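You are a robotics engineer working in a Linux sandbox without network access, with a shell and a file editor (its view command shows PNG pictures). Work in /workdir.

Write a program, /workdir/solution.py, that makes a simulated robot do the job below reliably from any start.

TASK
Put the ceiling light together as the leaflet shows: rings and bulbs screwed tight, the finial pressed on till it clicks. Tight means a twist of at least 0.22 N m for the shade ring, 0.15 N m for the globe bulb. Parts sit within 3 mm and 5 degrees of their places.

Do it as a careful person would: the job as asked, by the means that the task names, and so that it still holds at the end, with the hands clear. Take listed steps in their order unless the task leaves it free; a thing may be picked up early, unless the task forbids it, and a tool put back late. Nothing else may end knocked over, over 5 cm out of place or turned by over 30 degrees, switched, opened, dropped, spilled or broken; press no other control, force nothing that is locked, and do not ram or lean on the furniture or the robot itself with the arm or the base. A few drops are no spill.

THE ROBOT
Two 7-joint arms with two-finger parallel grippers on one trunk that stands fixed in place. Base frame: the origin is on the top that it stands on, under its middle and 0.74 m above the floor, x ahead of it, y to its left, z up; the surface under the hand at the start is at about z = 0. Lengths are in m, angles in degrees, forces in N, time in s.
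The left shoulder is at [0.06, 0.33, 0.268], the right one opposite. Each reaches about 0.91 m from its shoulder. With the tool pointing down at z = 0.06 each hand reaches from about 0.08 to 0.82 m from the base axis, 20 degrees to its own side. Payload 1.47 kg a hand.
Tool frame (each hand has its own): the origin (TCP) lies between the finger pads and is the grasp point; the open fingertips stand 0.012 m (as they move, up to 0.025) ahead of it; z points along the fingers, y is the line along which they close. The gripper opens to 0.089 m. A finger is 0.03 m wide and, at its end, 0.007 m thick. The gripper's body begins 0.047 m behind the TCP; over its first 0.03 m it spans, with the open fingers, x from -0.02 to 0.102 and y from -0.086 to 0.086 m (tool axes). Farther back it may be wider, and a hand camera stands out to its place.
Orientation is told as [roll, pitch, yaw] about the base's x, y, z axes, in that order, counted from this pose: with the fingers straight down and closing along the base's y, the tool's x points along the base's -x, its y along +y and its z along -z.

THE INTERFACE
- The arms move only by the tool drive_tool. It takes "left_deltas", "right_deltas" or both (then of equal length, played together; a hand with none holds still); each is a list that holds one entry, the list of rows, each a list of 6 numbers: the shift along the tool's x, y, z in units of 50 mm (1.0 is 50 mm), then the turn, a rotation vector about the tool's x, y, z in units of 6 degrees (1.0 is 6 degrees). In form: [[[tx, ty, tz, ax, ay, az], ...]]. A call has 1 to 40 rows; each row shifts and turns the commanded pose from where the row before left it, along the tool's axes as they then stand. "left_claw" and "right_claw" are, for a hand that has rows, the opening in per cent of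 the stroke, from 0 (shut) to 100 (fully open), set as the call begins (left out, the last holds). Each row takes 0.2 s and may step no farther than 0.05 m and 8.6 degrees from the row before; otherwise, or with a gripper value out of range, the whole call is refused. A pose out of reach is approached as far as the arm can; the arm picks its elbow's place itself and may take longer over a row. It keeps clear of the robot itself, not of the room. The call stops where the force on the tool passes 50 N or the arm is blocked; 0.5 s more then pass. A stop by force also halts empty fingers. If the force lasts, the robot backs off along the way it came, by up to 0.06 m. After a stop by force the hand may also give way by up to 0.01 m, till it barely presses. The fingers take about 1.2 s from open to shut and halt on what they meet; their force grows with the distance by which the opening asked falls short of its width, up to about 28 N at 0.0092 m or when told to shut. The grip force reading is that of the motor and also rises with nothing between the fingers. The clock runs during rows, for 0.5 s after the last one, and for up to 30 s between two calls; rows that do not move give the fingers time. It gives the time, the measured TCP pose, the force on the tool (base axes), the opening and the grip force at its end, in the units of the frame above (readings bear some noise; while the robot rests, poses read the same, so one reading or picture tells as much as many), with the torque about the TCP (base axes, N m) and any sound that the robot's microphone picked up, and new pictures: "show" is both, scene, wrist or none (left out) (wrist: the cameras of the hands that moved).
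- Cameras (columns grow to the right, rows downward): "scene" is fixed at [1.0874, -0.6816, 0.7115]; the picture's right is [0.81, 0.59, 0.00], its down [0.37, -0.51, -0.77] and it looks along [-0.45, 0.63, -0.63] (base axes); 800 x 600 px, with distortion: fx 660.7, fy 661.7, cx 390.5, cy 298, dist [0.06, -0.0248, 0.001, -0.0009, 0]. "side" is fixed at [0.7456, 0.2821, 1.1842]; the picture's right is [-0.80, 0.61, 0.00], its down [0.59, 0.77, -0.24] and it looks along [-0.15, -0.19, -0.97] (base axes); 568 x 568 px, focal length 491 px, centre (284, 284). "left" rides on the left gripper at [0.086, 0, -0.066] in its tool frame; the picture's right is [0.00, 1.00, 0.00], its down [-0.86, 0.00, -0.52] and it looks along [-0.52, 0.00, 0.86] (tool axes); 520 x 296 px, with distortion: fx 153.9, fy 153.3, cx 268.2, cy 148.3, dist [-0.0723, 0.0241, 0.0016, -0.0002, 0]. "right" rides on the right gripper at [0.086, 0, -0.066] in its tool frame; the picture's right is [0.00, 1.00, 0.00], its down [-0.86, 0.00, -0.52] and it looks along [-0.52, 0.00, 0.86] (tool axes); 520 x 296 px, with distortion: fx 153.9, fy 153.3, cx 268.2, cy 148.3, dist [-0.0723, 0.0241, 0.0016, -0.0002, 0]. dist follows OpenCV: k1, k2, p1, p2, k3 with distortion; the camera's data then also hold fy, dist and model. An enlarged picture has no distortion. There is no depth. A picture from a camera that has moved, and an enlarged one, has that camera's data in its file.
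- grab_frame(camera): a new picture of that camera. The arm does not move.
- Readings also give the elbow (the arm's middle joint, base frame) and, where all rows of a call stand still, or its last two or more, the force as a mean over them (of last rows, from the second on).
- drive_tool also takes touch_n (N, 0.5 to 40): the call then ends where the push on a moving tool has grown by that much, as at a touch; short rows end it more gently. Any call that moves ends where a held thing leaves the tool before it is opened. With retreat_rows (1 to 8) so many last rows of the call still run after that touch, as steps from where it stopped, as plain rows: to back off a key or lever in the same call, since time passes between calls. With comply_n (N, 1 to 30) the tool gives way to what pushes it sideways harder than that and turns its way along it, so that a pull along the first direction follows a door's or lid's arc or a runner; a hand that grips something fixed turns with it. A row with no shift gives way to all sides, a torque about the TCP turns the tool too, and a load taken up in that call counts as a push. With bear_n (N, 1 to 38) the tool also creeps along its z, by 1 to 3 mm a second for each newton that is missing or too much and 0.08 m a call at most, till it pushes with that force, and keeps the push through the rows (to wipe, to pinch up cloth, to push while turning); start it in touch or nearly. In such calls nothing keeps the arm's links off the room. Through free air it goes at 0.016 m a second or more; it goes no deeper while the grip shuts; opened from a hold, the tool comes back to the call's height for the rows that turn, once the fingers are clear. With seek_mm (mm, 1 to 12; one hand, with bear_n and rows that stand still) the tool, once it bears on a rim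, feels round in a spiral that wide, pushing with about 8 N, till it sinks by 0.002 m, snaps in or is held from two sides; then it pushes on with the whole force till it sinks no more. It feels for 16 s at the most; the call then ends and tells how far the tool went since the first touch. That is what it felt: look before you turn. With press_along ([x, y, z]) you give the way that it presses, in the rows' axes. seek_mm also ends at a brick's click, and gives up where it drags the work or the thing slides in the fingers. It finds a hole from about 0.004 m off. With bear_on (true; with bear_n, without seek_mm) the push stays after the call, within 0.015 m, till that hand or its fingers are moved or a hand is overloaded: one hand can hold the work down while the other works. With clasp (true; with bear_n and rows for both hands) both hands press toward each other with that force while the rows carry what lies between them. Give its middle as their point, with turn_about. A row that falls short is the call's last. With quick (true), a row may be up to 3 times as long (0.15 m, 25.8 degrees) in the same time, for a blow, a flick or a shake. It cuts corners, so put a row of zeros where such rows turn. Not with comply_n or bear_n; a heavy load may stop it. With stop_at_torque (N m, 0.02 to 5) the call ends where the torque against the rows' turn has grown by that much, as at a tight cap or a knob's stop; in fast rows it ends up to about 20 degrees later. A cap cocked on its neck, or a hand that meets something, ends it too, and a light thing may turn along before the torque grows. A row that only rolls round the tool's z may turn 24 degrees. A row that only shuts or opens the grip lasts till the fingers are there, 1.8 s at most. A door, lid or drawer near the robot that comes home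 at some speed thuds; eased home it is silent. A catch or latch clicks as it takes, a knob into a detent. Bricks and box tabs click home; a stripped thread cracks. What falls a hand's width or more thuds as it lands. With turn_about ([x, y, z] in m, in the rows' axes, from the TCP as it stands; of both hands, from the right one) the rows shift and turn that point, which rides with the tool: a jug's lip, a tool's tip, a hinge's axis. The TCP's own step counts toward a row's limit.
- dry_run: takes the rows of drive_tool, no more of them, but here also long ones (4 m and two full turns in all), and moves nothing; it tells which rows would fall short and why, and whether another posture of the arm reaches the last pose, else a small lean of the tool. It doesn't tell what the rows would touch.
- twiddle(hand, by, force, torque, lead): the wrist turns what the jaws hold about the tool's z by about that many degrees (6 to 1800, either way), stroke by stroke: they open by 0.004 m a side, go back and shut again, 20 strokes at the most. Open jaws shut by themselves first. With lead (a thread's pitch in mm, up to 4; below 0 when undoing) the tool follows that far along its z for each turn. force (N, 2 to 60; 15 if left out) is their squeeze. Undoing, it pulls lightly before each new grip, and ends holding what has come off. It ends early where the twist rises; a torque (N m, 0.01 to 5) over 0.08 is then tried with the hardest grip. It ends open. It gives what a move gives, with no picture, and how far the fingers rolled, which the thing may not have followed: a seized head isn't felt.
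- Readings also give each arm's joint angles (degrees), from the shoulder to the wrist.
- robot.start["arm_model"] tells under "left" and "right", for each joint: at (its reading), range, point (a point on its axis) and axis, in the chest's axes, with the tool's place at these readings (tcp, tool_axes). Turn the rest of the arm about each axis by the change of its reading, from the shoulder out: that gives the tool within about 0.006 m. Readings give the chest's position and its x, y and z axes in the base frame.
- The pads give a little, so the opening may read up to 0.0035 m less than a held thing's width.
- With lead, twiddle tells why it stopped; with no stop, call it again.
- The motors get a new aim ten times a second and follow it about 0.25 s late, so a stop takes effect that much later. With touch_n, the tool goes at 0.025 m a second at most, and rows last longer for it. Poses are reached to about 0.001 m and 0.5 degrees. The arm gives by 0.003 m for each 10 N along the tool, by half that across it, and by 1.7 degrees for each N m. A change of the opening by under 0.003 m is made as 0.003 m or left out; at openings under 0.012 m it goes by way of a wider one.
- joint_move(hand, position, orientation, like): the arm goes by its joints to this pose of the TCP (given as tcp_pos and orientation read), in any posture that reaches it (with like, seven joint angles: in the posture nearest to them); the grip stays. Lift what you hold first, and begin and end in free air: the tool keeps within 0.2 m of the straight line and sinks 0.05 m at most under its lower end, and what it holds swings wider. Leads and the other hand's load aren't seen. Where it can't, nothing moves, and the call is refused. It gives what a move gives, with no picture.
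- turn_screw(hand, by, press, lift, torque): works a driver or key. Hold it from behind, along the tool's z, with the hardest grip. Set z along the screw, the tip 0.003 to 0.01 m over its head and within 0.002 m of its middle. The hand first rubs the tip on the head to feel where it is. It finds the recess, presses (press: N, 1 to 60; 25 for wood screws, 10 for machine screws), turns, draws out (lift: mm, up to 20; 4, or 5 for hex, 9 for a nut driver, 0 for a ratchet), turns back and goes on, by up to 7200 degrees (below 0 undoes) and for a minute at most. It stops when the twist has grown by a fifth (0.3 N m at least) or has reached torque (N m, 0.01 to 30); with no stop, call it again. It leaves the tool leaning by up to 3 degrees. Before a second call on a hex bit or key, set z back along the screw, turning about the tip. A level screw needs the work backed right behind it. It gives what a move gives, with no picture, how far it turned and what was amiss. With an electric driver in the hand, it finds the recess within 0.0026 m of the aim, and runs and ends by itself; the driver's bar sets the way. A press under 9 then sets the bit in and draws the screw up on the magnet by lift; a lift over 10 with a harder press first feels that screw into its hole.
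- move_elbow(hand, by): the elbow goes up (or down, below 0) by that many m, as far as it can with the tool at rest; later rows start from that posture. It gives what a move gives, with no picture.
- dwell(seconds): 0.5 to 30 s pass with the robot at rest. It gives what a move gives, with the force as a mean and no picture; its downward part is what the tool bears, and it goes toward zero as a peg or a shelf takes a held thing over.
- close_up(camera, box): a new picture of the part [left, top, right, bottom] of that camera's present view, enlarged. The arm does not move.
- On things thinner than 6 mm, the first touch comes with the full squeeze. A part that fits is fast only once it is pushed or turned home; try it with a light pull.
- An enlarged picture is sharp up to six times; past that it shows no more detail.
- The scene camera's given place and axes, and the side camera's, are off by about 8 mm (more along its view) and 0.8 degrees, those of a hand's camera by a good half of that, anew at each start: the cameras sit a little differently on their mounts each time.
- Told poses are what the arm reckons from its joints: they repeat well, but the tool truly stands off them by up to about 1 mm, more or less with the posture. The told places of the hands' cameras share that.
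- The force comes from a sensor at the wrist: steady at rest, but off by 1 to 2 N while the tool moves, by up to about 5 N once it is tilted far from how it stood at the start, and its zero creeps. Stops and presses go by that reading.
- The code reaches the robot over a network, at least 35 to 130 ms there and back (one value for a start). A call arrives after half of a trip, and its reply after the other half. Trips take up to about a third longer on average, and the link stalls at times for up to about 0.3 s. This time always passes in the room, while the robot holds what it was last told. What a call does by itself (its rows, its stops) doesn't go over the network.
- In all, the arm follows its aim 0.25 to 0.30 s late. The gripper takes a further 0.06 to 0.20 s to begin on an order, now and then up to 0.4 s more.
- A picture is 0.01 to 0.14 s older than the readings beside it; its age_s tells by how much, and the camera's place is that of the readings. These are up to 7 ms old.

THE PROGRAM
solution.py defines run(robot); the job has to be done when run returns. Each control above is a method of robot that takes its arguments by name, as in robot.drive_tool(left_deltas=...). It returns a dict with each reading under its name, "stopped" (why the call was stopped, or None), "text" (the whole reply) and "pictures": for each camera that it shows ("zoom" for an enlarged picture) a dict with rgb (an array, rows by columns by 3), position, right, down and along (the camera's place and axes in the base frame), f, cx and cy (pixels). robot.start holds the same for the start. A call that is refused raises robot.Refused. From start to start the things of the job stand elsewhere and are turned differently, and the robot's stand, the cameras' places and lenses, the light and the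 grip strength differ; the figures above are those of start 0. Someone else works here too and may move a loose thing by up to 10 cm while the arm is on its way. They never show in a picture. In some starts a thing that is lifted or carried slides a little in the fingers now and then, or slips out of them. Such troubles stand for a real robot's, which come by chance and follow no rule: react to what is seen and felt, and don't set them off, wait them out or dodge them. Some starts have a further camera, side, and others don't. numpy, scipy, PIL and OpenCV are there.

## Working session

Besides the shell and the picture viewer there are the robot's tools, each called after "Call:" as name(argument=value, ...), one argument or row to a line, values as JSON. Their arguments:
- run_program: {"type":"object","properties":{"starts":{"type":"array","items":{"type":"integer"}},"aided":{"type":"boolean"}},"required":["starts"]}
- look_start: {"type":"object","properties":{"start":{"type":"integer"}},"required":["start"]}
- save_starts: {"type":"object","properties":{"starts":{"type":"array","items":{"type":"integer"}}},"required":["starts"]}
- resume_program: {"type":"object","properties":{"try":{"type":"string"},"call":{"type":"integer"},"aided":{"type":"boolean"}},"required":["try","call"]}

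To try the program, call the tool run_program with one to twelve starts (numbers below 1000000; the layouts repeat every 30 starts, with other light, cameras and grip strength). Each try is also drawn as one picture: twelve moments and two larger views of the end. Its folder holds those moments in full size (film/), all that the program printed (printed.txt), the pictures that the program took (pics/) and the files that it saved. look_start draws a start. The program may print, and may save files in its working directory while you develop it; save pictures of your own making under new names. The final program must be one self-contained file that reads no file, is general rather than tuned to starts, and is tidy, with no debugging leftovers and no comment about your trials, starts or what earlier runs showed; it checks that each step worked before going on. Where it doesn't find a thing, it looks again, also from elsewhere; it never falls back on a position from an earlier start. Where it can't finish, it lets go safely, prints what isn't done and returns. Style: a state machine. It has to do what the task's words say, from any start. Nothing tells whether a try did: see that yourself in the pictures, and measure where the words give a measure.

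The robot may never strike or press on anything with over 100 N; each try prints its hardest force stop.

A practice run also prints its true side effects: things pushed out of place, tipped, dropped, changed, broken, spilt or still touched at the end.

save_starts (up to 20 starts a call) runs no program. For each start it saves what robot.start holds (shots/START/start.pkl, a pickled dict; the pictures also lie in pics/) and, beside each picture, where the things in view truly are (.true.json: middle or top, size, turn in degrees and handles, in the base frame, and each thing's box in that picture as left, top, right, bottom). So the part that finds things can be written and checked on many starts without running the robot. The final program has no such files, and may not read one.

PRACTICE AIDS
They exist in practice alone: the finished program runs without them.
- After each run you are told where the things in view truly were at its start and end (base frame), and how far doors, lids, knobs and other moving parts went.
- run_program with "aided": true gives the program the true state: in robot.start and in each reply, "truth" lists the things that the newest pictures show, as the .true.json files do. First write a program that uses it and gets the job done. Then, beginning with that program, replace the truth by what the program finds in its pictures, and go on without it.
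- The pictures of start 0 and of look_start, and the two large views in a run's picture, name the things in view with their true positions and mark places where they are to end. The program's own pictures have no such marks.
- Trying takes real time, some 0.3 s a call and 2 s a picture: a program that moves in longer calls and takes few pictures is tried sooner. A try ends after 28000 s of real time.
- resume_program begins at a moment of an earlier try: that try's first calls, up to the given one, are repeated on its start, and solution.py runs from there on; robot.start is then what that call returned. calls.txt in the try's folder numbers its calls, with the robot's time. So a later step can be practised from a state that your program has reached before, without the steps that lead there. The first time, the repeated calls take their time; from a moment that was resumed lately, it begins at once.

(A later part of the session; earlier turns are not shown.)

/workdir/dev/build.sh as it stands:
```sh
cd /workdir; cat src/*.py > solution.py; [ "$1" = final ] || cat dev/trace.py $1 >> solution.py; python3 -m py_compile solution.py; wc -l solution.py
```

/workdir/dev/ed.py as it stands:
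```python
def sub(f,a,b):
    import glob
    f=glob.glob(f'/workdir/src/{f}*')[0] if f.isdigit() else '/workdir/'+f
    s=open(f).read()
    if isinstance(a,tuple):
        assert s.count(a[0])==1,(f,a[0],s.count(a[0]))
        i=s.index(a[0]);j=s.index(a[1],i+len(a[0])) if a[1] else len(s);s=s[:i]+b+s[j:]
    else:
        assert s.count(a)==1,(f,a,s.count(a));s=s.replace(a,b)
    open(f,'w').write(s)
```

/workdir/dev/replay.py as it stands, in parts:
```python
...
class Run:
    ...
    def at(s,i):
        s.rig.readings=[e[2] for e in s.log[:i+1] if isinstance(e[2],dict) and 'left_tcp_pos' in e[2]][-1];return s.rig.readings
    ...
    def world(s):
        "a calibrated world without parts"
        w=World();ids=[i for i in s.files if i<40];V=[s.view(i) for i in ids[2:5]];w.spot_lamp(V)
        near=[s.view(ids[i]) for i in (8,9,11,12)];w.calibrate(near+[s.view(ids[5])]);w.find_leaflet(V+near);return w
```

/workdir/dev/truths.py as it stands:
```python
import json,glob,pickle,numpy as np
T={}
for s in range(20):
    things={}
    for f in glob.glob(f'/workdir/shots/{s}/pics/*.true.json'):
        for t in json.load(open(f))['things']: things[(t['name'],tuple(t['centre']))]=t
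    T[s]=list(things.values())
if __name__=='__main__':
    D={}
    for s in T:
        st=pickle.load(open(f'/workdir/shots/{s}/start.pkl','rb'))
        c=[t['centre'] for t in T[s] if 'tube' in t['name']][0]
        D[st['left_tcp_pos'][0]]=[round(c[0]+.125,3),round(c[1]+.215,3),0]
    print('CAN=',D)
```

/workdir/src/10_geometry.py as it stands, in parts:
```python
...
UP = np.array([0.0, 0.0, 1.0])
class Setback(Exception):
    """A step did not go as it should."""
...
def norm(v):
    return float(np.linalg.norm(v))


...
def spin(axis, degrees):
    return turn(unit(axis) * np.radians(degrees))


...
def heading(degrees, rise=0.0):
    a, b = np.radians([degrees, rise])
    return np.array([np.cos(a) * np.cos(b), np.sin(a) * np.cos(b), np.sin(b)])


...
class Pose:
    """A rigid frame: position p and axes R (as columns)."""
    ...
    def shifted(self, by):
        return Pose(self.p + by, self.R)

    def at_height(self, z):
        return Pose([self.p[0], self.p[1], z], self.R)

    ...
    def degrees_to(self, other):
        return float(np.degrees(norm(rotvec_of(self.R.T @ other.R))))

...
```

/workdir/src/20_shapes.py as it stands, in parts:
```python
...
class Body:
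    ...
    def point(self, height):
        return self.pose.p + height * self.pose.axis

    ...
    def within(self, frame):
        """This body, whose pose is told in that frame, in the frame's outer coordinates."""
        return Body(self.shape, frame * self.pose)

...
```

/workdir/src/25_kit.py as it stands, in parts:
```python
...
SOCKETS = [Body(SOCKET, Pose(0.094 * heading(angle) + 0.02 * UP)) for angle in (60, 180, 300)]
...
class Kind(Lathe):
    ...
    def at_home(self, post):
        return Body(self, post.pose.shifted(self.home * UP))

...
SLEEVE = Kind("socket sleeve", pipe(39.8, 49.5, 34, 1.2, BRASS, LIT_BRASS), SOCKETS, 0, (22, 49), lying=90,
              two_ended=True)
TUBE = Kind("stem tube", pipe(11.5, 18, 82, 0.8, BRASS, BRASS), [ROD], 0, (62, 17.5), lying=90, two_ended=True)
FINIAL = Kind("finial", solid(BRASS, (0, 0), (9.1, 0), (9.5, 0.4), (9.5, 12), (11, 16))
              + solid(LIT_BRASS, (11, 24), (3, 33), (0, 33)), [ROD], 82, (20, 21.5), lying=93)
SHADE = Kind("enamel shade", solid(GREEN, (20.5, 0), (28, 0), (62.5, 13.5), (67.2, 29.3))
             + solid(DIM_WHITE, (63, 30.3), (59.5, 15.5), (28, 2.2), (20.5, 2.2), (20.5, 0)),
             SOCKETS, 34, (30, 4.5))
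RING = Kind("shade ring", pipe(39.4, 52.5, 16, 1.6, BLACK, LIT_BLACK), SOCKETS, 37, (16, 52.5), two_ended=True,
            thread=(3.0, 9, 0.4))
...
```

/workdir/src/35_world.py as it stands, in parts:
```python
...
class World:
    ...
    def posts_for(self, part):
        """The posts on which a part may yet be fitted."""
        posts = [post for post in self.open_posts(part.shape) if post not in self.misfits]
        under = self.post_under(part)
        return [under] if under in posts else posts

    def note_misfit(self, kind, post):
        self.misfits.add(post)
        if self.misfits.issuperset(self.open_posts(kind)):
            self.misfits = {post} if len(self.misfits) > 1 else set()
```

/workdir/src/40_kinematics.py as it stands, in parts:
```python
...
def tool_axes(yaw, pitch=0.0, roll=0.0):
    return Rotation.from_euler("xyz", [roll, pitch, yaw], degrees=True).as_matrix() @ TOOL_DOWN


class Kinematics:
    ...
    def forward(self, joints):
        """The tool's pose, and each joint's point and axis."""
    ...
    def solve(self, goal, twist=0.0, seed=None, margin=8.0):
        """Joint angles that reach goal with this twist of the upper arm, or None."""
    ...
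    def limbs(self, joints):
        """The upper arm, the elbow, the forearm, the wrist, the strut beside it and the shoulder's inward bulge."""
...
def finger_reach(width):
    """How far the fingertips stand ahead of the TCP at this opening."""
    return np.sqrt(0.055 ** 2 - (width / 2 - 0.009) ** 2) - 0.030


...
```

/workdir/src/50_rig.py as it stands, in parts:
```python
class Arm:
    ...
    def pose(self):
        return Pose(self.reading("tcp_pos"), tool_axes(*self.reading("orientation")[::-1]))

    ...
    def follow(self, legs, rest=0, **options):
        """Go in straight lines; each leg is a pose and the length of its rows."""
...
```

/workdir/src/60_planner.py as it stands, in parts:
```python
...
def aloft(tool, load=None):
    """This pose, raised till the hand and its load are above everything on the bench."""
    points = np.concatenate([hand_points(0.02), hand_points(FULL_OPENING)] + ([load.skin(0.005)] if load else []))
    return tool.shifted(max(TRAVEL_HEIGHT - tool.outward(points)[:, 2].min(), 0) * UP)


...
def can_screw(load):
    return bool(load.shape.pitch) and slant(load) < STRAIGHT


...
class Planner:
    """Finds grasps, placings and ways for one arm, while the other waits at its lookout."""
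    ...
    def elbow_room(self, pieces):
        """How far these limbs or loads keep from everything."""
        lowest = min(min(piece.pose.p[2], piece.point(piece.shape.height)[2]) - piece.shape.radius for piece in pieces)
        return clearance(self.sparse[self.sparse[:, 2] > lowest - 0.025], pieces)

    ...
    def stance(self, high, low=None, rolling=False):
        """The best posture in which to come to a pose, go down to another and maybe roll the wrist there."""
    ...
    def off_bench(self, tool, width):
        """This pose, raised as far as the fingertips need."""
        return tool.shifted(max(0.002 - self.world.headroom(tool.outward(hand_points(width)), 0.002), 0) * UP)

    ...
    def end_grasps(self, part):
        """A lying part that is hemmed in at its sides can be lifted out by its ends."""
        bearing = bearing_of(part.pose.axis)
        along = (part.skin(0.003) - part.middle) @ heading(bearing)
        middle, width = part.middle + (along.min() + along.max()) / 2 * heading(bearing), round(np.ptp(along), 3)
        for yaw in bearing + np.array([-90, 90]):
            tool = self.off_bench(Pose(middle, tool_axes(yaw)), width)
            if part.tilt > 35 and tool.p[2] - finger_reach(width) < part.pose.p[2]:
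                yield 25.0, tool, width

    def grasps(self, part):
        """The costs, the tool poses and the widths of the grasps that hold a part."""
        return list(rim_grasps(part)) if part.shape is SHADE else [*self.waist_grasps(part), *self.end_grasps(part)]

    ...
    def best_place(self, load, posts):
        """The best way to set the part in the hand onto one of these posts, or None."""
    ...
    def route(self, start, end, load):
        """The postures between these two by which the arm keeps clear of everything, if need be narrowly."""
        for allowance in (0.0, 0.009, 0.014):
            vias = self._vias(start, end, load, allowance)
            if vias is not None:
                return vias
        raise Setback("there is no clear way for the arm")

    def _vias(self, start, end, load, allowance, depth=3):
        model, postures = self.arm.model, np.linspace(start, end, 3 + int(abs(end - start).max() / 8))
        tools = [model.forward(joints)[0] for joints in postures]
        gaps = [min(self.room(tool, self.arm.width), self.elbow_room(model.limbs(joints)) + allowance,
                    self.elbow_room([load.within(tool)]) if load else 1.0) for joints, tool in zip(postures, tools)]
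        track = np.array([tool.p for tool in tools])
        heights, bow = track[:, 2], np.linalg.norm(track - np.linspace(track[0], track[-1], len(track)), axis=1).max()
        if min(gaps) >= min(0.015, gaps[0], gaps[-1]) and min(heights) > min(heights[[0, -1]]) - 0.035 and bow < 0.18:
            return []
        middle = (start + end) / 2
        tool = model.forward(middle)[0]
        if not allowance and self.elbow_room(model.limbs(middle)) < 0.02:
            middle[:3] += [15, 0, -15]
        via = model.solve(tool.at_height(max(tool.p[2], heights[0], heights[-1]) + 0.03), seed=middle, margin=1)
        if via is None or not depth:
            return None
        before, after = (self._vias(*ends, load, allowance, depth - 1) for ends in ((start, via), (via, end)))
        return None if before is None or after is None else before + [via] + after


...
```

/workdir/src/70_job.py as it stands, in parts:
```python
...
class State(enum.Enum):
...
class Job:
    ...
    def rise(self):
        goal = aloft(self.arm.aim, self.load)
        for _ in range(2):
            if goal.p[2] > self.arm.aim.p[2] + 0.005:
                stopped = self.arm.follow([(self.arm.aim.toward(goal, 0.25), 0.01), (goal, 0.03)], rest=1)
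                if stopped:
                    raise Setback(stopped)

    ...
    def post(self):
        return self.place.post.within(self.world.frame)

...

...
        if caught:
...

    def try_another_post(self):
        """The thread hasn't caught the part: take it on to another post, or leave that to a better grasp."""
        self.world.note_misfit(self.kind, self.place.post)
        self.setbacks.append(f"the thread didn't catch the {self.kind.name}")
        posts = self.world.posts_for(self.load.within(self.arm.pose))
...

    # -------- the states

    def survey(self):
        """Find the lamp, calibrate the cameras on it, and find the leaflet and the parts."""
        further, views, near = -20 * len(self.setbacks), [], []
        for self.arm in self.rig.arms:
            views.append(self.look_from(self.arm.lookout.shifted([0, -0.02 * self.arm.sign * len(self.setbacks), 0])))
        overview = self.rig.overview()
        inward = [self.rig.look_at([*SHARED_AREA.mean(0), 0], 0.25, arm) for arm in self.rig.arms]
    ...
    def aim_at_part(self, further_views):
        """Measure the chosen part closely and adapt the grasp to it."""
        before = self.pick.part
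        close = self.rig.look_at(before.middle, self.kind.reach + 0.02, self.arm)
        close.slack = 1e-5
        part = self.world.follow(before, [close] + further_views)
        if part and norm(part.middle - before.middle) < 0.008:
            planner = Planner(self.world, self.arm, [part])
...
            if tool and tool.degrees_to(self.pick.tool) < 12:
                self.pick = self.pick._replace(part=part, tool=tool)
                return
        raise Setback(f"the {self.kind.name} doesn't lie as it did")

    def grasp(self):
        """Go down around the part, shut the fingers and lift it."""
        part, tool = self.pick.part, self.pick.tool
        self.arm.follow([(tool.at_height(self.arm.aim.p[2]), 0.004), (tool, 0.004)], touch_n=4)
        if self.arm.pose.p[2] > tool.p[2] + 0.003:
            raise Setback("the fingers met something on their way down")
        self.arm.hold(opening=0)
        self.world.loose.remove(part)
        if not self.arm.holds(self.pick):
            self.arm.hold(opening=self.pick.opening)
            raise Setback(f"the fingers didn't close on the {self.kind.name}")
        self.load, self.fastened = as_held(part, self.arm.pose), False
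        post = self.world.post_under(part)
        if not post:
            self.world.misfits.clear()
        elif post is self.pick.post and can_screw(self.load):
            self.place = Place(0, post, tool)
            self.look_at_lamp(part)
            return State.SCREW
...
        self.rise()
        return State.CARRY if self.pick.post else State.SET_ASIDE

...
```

```bash
cd /workdir && export OMP_NUM_THREADS=1 && python - <<'E'
exec(open('dev/ed.py').read())
sub('70',('    def try_another_post(self):','    # -------- the states'),'''    def comes_off(self, post):
        """Try with a light pull whether the held part comes off this post. If not, the thread has caught it."""
        caught = self.arm.follow([(self.arm.aim.shifted(0.012 * UP), 0.002)], touch_n=8)
        if caught:
            self.world.misfits.discard(post)
        return not caught

    def try_another_post(self):
        """The thread hasn't caught the part: take it on to another post, or leave that to a better grasp."""
        self.world.note_misfit(self.kind, self.place.post)
        self.setbacks.append(f"the thread didn't catch the {self.kind.name}")
        posts = self.world.posts_for(self.load.within(self.arm.pose))
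        onward = can_screw(self.load) and Planner(self.world, self.arm).best_place(self.load, posts)
        return State.CARRY if onward and self.comes_off(self.place.post) else State.RELEASE

''')
sub('70','''            return State.SCREW
        self.rise()
''','''            return State.SCREW
        elif not self.comes_off(post):
            raise Setback(f"the {self.kind.name} doesn't come off its post")
        self.rise()
''')
E
sh dev/build.sh; (timeout 560 python dev/fake.py 17 > tmp/fake0.txt 2>&1 & timeout 560 python dev/fake.py 6 > tmp/fake1.txt 2>&1; wait); for f in tmp/fake0.txt tmp/fake1.txt; do grep -E "SETBACK|REFUSED|aside|Error" $f | head; tail -3 $f | cut -c1-200; done
```

```text
1868 solution.py
   SETBACK carry the globe bulb doesn't show in the fingers
   SETBACK carry the globe bulb doesn't show in the fingers
   SETBACK carry the globe bulb doesn't show in the fingers
   SETBACK choose no globe bulb lies so that it can be taken
   SETBACK choose no globe bulb lies so that it can be taken
   SETBACK choose no globe bulb lies so that it can be taken
   SETBACK choose no globe bulb lies so that it can be taken
   SETBACK choose no globe bulb lies so that it can be taken
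   SETBACK choose no globe bulb lies so that it can be taken
   SETBACK choose no globe bulb lies so that it can be taken
 [743s #589] finish
Not fitted: 1 x globe bulb. Last trouble: no globe bulb lies so that it can be taken.
cpu 233.666931284 pictures 235
   SETBACK carry there is no clear way for the arm
   SETBACK carry there is no clear way for the arm
   SETBACK carry there is no clear way for the arm
   SETBACK carry there is no clear way for the arm
   SETBACK carry there is no clear way for the arm
   SETBACK carry there is no clear way for the arm
   SETBACK carry there is no clear way for the arm
   SETBACK carry there is no clear way for the arm
   SETBACK carry there is no clear way for the arm
   SETBACK carry there is no clear way for the arm
 [971s #739] finish
The light is put together.
cpu 375.737437475 pictures 283
```

```bash
cd /workdir && grep -n -m1 -B14 -A16 "SETBACK" tmp/fake0.txt | cut -c1-170; echo; grep -E "PICK|SETBACK" tmp/fake1.txt | cut -c1-130 | uniq -c
```

```text
287-     #514 {'bear_n': 4} z 0.1366 F [0, 0, 0] Tz 0.12 w 0.0448 ['stopped: torque']
288-   tighten True [np.float64(0.15), np.float64(0.18), np.float64(0.21), np.float64(0.24), np.float64(0.27), np.float64(0.3)] z 0.1366
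289- [684s #521] release
290- [688s #523] check
291-   register 0.93 yaw 0.4 at [550.4  30.6  68.1] err [0.4 0.6 0.1] tilt 0.0/0
292-   checked at [456.5  30.  109. ] err [ 0.5 -0.  -0. ] tilt 0.0/0 off [ 0.  -0.  -0.1] sup 0.96 fastened True fitted 13
293- [688s #526] choose
294-== PICK globe bulb left [354.1 278.6  19.3] tilt 78 cost 18.6 lean 30>-132 yaw -132 open 0.055
295- [688s #526] approach
296-   follow at [354.7 280.4  19.3] err [-0.3  0.4  0. ] tilt 78.0/78 sup 0.95
297-   follow at [354.9 280.2  19.3] err [-0.1  0.2  0. ] tilt 78.0/78 sup 0.94
298- [697s #535] grasp
299-   !!BUMP drive [359.5 298.8  41.7]
300- [705s #538] carry
301:   SETBACK carry the globe bulb doesn't show in the fingers
302- [705s #539] recover
303- [706s #540] carry
304-   SETBACK carry the globe bulb doesn't show in the fingers
305- [706s #541] recover
306- [708s #542] carry
307-   SETBACK carry the globe bulb doesn't show in the fingers
308- [708s #543] recover
309-   !!BUMP drive [359.5 298.8  40.7]
310-   found globe bulb at [353.1 280.3  19.3] err [-1.  -0.5  1. ] tilt 78.0/78 sup 0.59
311- [725s #553] choose
312-   SETBACK choose no globe bulb lies so that it can be taken
313- [725s #553] recover
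314- [727s #556] choose
315-   SETBACK choose no globe bulb lies so that it can be taken
316- [727s #556] recover
317- [728s #559] choose

      1 == PICK socket sleeve right [ 682.4 -237.8   29. ] tilt 0 cost 2.0 lean 0>0 yaw -120 open 0.069
      1 == PICK socket sleeve right [ 599.3 -242.9   29. ] tilt 0 cost 2.7 lean 0>0 yaw -120 open 0.069
      1 == PICK socket sleeve right [724.2 -82.6  29. ] tilt 0 cost 7.8 lean 20>30 yaw -150 open 0.069
      1 == PICK stem tube right [ 425.4 -185.1   53. ] tilt 0 cost 3.8 lean 0>0 yaw -150 open 0.038
      1 == PICK finial left [718.6 399.3  23.2] tilt 93 cost 11.5 lean 0>0 yaw -159 open 0.042
      1 == PICK enamel shade right [ 410.2 -331.3   27.1] tilt 0 cost 0.2 lean 15>-180 yaw 90 open 0.025
      1 == PICK enamel shade right [ 674.6 -397.7   27.1] tilt 0 cost 0.7 lean 15>-45 yaw 45 open 0.025
      1 == PICK enamel shade left [417.6 375.9  27.1] tilt 0 cost 1.3 lean 15>120 yaw -150 open 0.025
      1 == PICK shade ring left [588.6 468.2  20. ] tilt 0 cost 8.0 lean 0>0 yaw 30 open 0.072
      1 == PICK shade ring left [594.7 325.1  20. ] tilt 0 cost 8.0 lean 0>0 yaw -120 open 0.072
      1 == PICK shade ring left [679.8 325.4  20. ] tilt 0 cost 14.2 lean 0>0 yaw 30 open 0.072
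      3    SETBACK carry there is no clear way for the arm
      1 == PICK shade ring left [679.8 325.8  20. ] tilt 0 cost 14.1 lean 0>0 yaw -150 open 0.072
      3    SETBACK carry there is no clear way for the arm
      1 == PICK shade ring left [679.8 326.   20. ] tilt 0 cost 14.0 lean 0>0 yaw -60 open 0.072
      3    SETBACK carry there is no clear way for the arm
      1 == PICK shade ring left [680.  325.9  20. ] tilt 0 cost 14.1 lean 0>0 yaw 135 open 0.072
      3    SETBACK carry there is no clear way for the arm
      1 == PICK shade ring left [679.6 325.4  20. ] tilt 0 cost 13.9 lean 0>0 yaw -105 open 0.072
      1 == PICK globe bulb left [564.9 235.   50. ] tilt 0 cost 4.6 lean 0>0 yaw 150 open 0.065
      1 == PICK globe bulb left [664.9 235.3  50. ] tilt 0 cost 6.4 lean 0>0 yaw -165 open 0.065
      1 == PICK globe bulb left [422.8 235.8  31.2] tilt 78 cost 11.5 lean 47>48 yaw 80 open 0.065
      1 == PICK globe bulb right [597.5 -51.5 116.1] tilt 0 cost 3.0 lean 0>0 yaw 90 open 0.065
```

```bash
cd /workdir && export OMP_NUM_THREADS=1 && cat > tmp/r6.py <<'E'
exec(open('/workdir/dev/replay.py').read());cv2.setNumThreads(1)
r=Run('021_start6');w=r.world();r.at(32)
arm=r.rig.arms[0];P=Planner(w,arm);m=arm.model
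for y0,y1 in ((30,-95),(-150,-95),(-60,-60)):
    lo=Pose([.68,.325,.04],tool_axes(y0));A=P.stance(aloft(lo),lo).joints
    lo=Pose([.597,-.051,.105],tool_axes(y1));B=P.stance(aloft(lo).shifted(.01*UP),lo,True).joints
    try: print(P.route(A,B,None))
    except Setback:
        print('none');T=[m.forward(q)[0].p for q in (A,B)]
        for q,p in zip(np.linspace(A,B,9),np.linspace(*T,9)):
            t=m.forward(q)[0];print(q.round(0),t.p.round(3),'bow %.0f'%(norm(t.p-p)*1000),int(1000*P.elbow_room(m.limbs(q))))
E
python tmp/r6.py; grep -n -A3 "680.*cost 14.1" tmp/fake1.txt | head -3; grep -n "leaflet" dev/fake.py | cut -c1-250
```

```text
none
[ 162.  -33. -155.   79.  -14.   70. -141.] [0.68 0.33 0.2 ] bow 0 49
[ 150.  -23. -142.   77.   -8.   72. -111.] [0.68 0.32 0.34] bow 151 50
[ 137.  -12. -129.   75.   -2.   73.  -80.] [0.65 0.29 0.47] bow 281 50
[ 125.   -2. -116.   73.    5.   75.  -49.] [0.61 0.23 0.56] bow 370 50
[ 112.    8. -102.   70.   11.   77.  -19.] [0.57 0.15 0.6 ] bow 402 49
[ 99.  19. -89.  68.  17.  78.  12.] [0.56 0.07 0.57] bow 373 48
[ 87.  29. -76.  66.  24.  80.  43.] [ 0.57 -0.01  0.48] bow 286 43
[ 74.  40. -63.  63.  30.  82.  74.] [ 0.59 -0.05  0.35] bow 155 31
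[ 62.  50. -50.  61.  36.  83. 104.] [ 0.6  -0.05  0.2 ] bow 0 9
none
[ 162.  -33. -155.   80.  -14.   70.   39.] [0.68 0.33 0.2 ] bow 0 49
[ 150.  -23. -142.   77.   -8.   72.   47.] [0.68 0.32 0.34] bow 151 50
[ 137.  -12. -129.   75.   -2.   73.   55.] [0.65 0.29 0.47] bow 281 50
[ 125.   -2. -116.   73.    5.   75.   63.] [0.61 0.23 0.56] bow 370 50
[ 112.    8. -102.   70.   11.   77.   71.] [0.57 0.15 0.6 ] bow 402 49
[ 99.  19. -89.  68.  17.  78.  80.] [0.56 0.07 0.57] bow 373 48
[ 87.  29. -76.  66.  24.  80.  88.] [ 0.57 -0.01  0.48] bow 286 43
[ 74.  40. -63.  63.  30.  82.  96.] [ 0.59 -0.05  0.35] bow 155 31
[ 62.  50. -50.  61.  36.  83. 104.] [ 0.6  -0.05  0.2 ] bow 0 9
none
[ 162.  -33. -155.   79.  -14.   70.  129.] [0.68 0.33 0.2 ] bow 0 49
[ 150.  -23. -142.   77.   -8.   72.  130.] [0.68 0.32 0.34] bow 151 50
[ 137.  -12. -129.   75.   -2.   73.  131.] [0.65 0.29 0.47] bow 281 50
[ 125.   -2. -116.   73.    5.   75.  133.] [0.61 0.23 0.56] bow 370 50
[ 112.    8. -102.   70.   11.   77.  134.] [0.57 0.15 0.6 ] bow 402 49
[ 99.  19. -89.  68.  17.  78. 135.] [0.56 0.07 0.57] bow 373 48
[ 87.  29. -76.  66.  24.  80. 137.] [ 0.57 -0.01  0.48] bow 286 43
[ 74.  40. -63.  63.  30.  82. 138.] [ 0.59 -0.05  0.35] bow 155 31
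[ 62.  50. -50.  61.  36.  83. 139.] [ 0.6  -0.05  0.2 ] bow 0 9
269:== PICK shade ring left [680.  325.9  20. ] tilt 0 cost 14.1 lean 0>0 yaw 135 open 0.072
270- [607s #483] approach
271-   follow at [680.9 324.4  20. ] err [ 0.8 -0.6  3. ] tilt 0.0/0 sup 0.76
10:    w.leaflet=[LEAFLET.within(Pose([*t['centre'][:2],0],spin(UP,t['yaw']-90))*Pose([.092,0,0]))]
104:        B=[b for b in s.w.lamp(s.w.frame)+s.w.fixtures+s.w.leaflet+s.parts() if v.may_show(b)]
```

```bash
cd /workdir && export OMP_NUM_THREADS=1 && python - <<'E'
exec(open('dev/ed.py').read())
sub('60','''        via = model.solve(tool.at_height(max(tool.p[2], heights[0], heights[-1]) + 0.03), seed=middle, margin=1)
''','''        top = max(heights[[0, -1]])
        via = model.solve(tool.at_height(np.clip(tool.p[2], top, top + 0.1) + 0.03), seed=middle, margin=1)
''')
sub('60','''        for yaw in bearing + np.array([-90, 90]):
            tool = self.off_bench(Pose(middle, tool_axes(yaw)), width)
            if part.tilt > 35 and tool.p[2] - finger_reach(width) < part.pose.p[2]:
                yield 25.0, tool, width
''','''        for yaw, aside in itertools.product((bearing - 90, bearing + 90), (0, 0.007)):
            tool = self.off_bench(Pose(middle - aside * heading(yaw), tool_axes(yaw)), width)
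            if part.tilt > 35 and tool.p[2] - finger_reach(width) < part.pose.p[2]:
                yield 25 + aside / 0.007, tool, width
''')
sub('70','''            tool = min((tool for _, tool, _ in planner.grasps(part)), key=self.pick.tool.degrees_to, default=None)
            if tool and tool.degrees_to(self.pick.tool) < 12:
''','''            meant = self.pick.tool.shifted(part.middle - before.middle)
            tool = min((tool for _, tool, _ in planner.grasps(part)), default=None,
                       key=lambda tool: tool.degrees_to(meant) + norm(tool.p - meant.p) / 0.01)
            if tool and tool.degrees_to(meant) < 12:
''')
E
sh dev/build.sh; cat > dev/routes.py <<'E'
"""random stance pairs: how often is there no route"""
exec(open('/workdir/dev/replay.py').read());cv2.setNumThreads(1)
for n in sys.argv[1:]:
    r=Run(n);w=r.world();r.at(32);rng=np.random.default_rng(0)
    for k in (SLEEVE,TUBE,FINIAL,SHADE,RING):
        for p in k.posts: w.fitted[k,p]=k.at_home(p)
    for arm in r.rig.arms:
        P=Planner(w,arm);Q=[]
        while len(Q)<60:
            lamp=len(Q)%2;p=rng.choice(SOCKETS).within(w.frame).point(.09) if lamp else np.array([rng.uniform(.3,.73),w.frame.p[1]+arm.sign*rng.uniform(.15,.5),.04])
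            lean=rng.choice([0,0,0,30,50,80 if lamp else 20]);lo=Pose(p,tool_axes(rng.uniform(0,360),lean)@spin(UP,180*(lean>0 and tool_axes(0,lean)[2,0]<0)))
            s=P.stance(aloft(lo),lo,lamp and not lean)
            if s.cost<8: Q.append(s.joints)
        C=collections.Counter()
        for a,b in zip(Q,Q[1:]):
            try: C[len(P.route(a,b,None))]+=1
            except Setback: C['none']+=1;print('  ',a.round(),b.round())
        print(n,arm.side,dict(C))
E
(python dev/routes.py 021_start6 021_start12 > tmp/o1.txt & python dev/routes.py 021_start17 021_start16 > tmp/o2.txt; wait); cat tmp/o1.txt tmp/o2.txt
```

```text
1871 solution.py
   [ 161.  -37. -155.   76.  -37.   66.   82.] [  39.   23.  -25.  103.   52.   89. -135.]
   [ 61.   8. -25. 114.   4.  59. -74.] [ 156.   51. -155.  164.    3.   53.   54.]
   [ 61.  32. -50.  92.  25.  69.  49.] [ 155.  -56. -155.   41.  -21.   86.   84.]
   [ 61.  32. -50.  92.  25.  69.  89.] [ 154.  -53. -155.   46.  -20.   84. -135.]
   [ 50.  43. -25.  64.  17.  77.   7.] [ 157.  -37. -130.   82.  -17.   91. -147.]
   [ 157.  -37. -130.   82.  -17.   91. -147.] [ 50.  43. -25.  64.  17.  77.  32.]
   [ 140.  -12. -155.  109.   -6.   60. -140.] [ 62.  50. -50.  62.  37.  82. 135.]
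   [ 50.  43. -25.  64.  17.  77. -10.] [ 150.  -26. -155.   90.    3.   94. -153.]
   [  37.    7.    0.  114.    0.   59. -118.] [ 155.  -48. -155.   54.   -3.   93. -127.]
021_start6 left {3: 2, 1: 11, 2: 1, 0: 36, 'none': 9}
021_start6 right {0: 53, 1: 6}
   [ 51.  19. -25.  99.   9.  63.  67.] [ 134.   38. -155.  153.   17.   63. -127.]
   [ 70.  48. -50.  66.  35.  80. 101.] [ 156.  -49. -155.   54.  -19.   81. -130.]
   [ 57.  41. -25.  67.  17.  75.  13.] [ 163.  -40. -130.   78.  -18.   91. -142.]
   [ 163.  -40. -130.   78.  -18.   91. -142.] [ 57.  41. -25.  67.  17.  75.  38.]
   [ 57.  41. -25.  67.  17.  75. -50.] [ 152.  -34. -155.   79.  -14.   70.    2.]
   [ 166.  -61. -155.   31.   -3.   98. -113.] [ 29.  18.   0.  99.  -0.  63. -81.]
021_start12 left {0: 44, 1: 8, 'none': 6, 2: 1}
021_start12 right {0: 48, 2: 4, 1: 6, 3: 1}
   [22. 23.  0. 93. -0. 65. 65.] [ 155.  -56. -155.   41.  -21.   86.   84.]
   [ 155.  -56. -155.   41.  -21.   86.   84.] [ 37.   7.   0. 114.  -0.  59.  48.]
   [ 22.  23.   0.  93.  -0.  65. 105.] [ 154.  -53. -155.   46.  -20.   84. -135.]
   [22. 23.  0. 93. -0. 65. 83.] [ 165.  -45. -155.   72.  -68.   83.  113.]
021_start17 left {0: 49, 1: 5, 'none': 4, 3: 1}
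021_start17 right {0: 52, 1: 7}
021_start16 left {0: 56, 1: 3}
   [ 48.  16. -25. 104.   8.  62.  48.] [ 160.  -44. -130.   74.  -33.   77.  -46.]
   [ 149.  -35. -155.   79.   10.   88. -128.] [  14.   18.    0.  102.   32.   69. -113.]
021_start16 right {0: 47, 4: 1, 1: 9, 'none': 2}
```

```bash
cd /workdir && export OMP_NUM_THREADS=1 && python - <<'E'
exec(open('dev/ed.py').read())
sub('60',('        middle = (start + end) / 2','        before, after = (self._vias'),'''        if not depth:
            return None
        via = (start + end) / 2
        if not allowance and self.elbow_room(model.limbs(via)) < 0.02:
            via[:3] += [15, 0, -15]
        height, top = model.forward(via)[0].p[2], max(heights[[0, -1]])
        bend = np.degrees((height - np.clip(height, top, top + 0.05) - 0.03) / 0.4)
        via = np.clip(via + [0, 0, 0, bend, 0, -bend * np.cos(np.radians(via[4])), 0], model.low + 5, model.high - 5)
''')
E
sh dev/build.sh; (python dev/routes.py 021_start6 021_start12 > tmp/o1.txt & python dev/routes.py 021_start17 021_start16 > tmp/o2.txt; wait); cat tmp/o1.txt tmp/o2.txt
```

```text
1871 solution.py
021_start6 left {1: 19, 2: 4, 0: 36}
021_start6 right {0: 53, 1: 6}
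021_start12 left {0: 44, 1: 14, 2: 1}
021_start12 right {0: 47, 1: 11, 2: 1}
021_start17 left {0: 49, 1: 10}
021_start17 right {0: 52, 1: 7}
021_start16 left {0: 56, 1: 3}
021_start16 right {0: 47, 1: 12}
```

```bash
cd /workdir && rm -rf src_024 && cp -r src src_024 && python -c "import ast;ast.parse(open('solution.py').read())" && tail -3 solution.py
```

```text
    pickle.dump(rec.log, open('log.pkl', 'wb'))
    print('cpu', time.process_time(), 'sim', rec.t)
    print(' ' * 3000)
```

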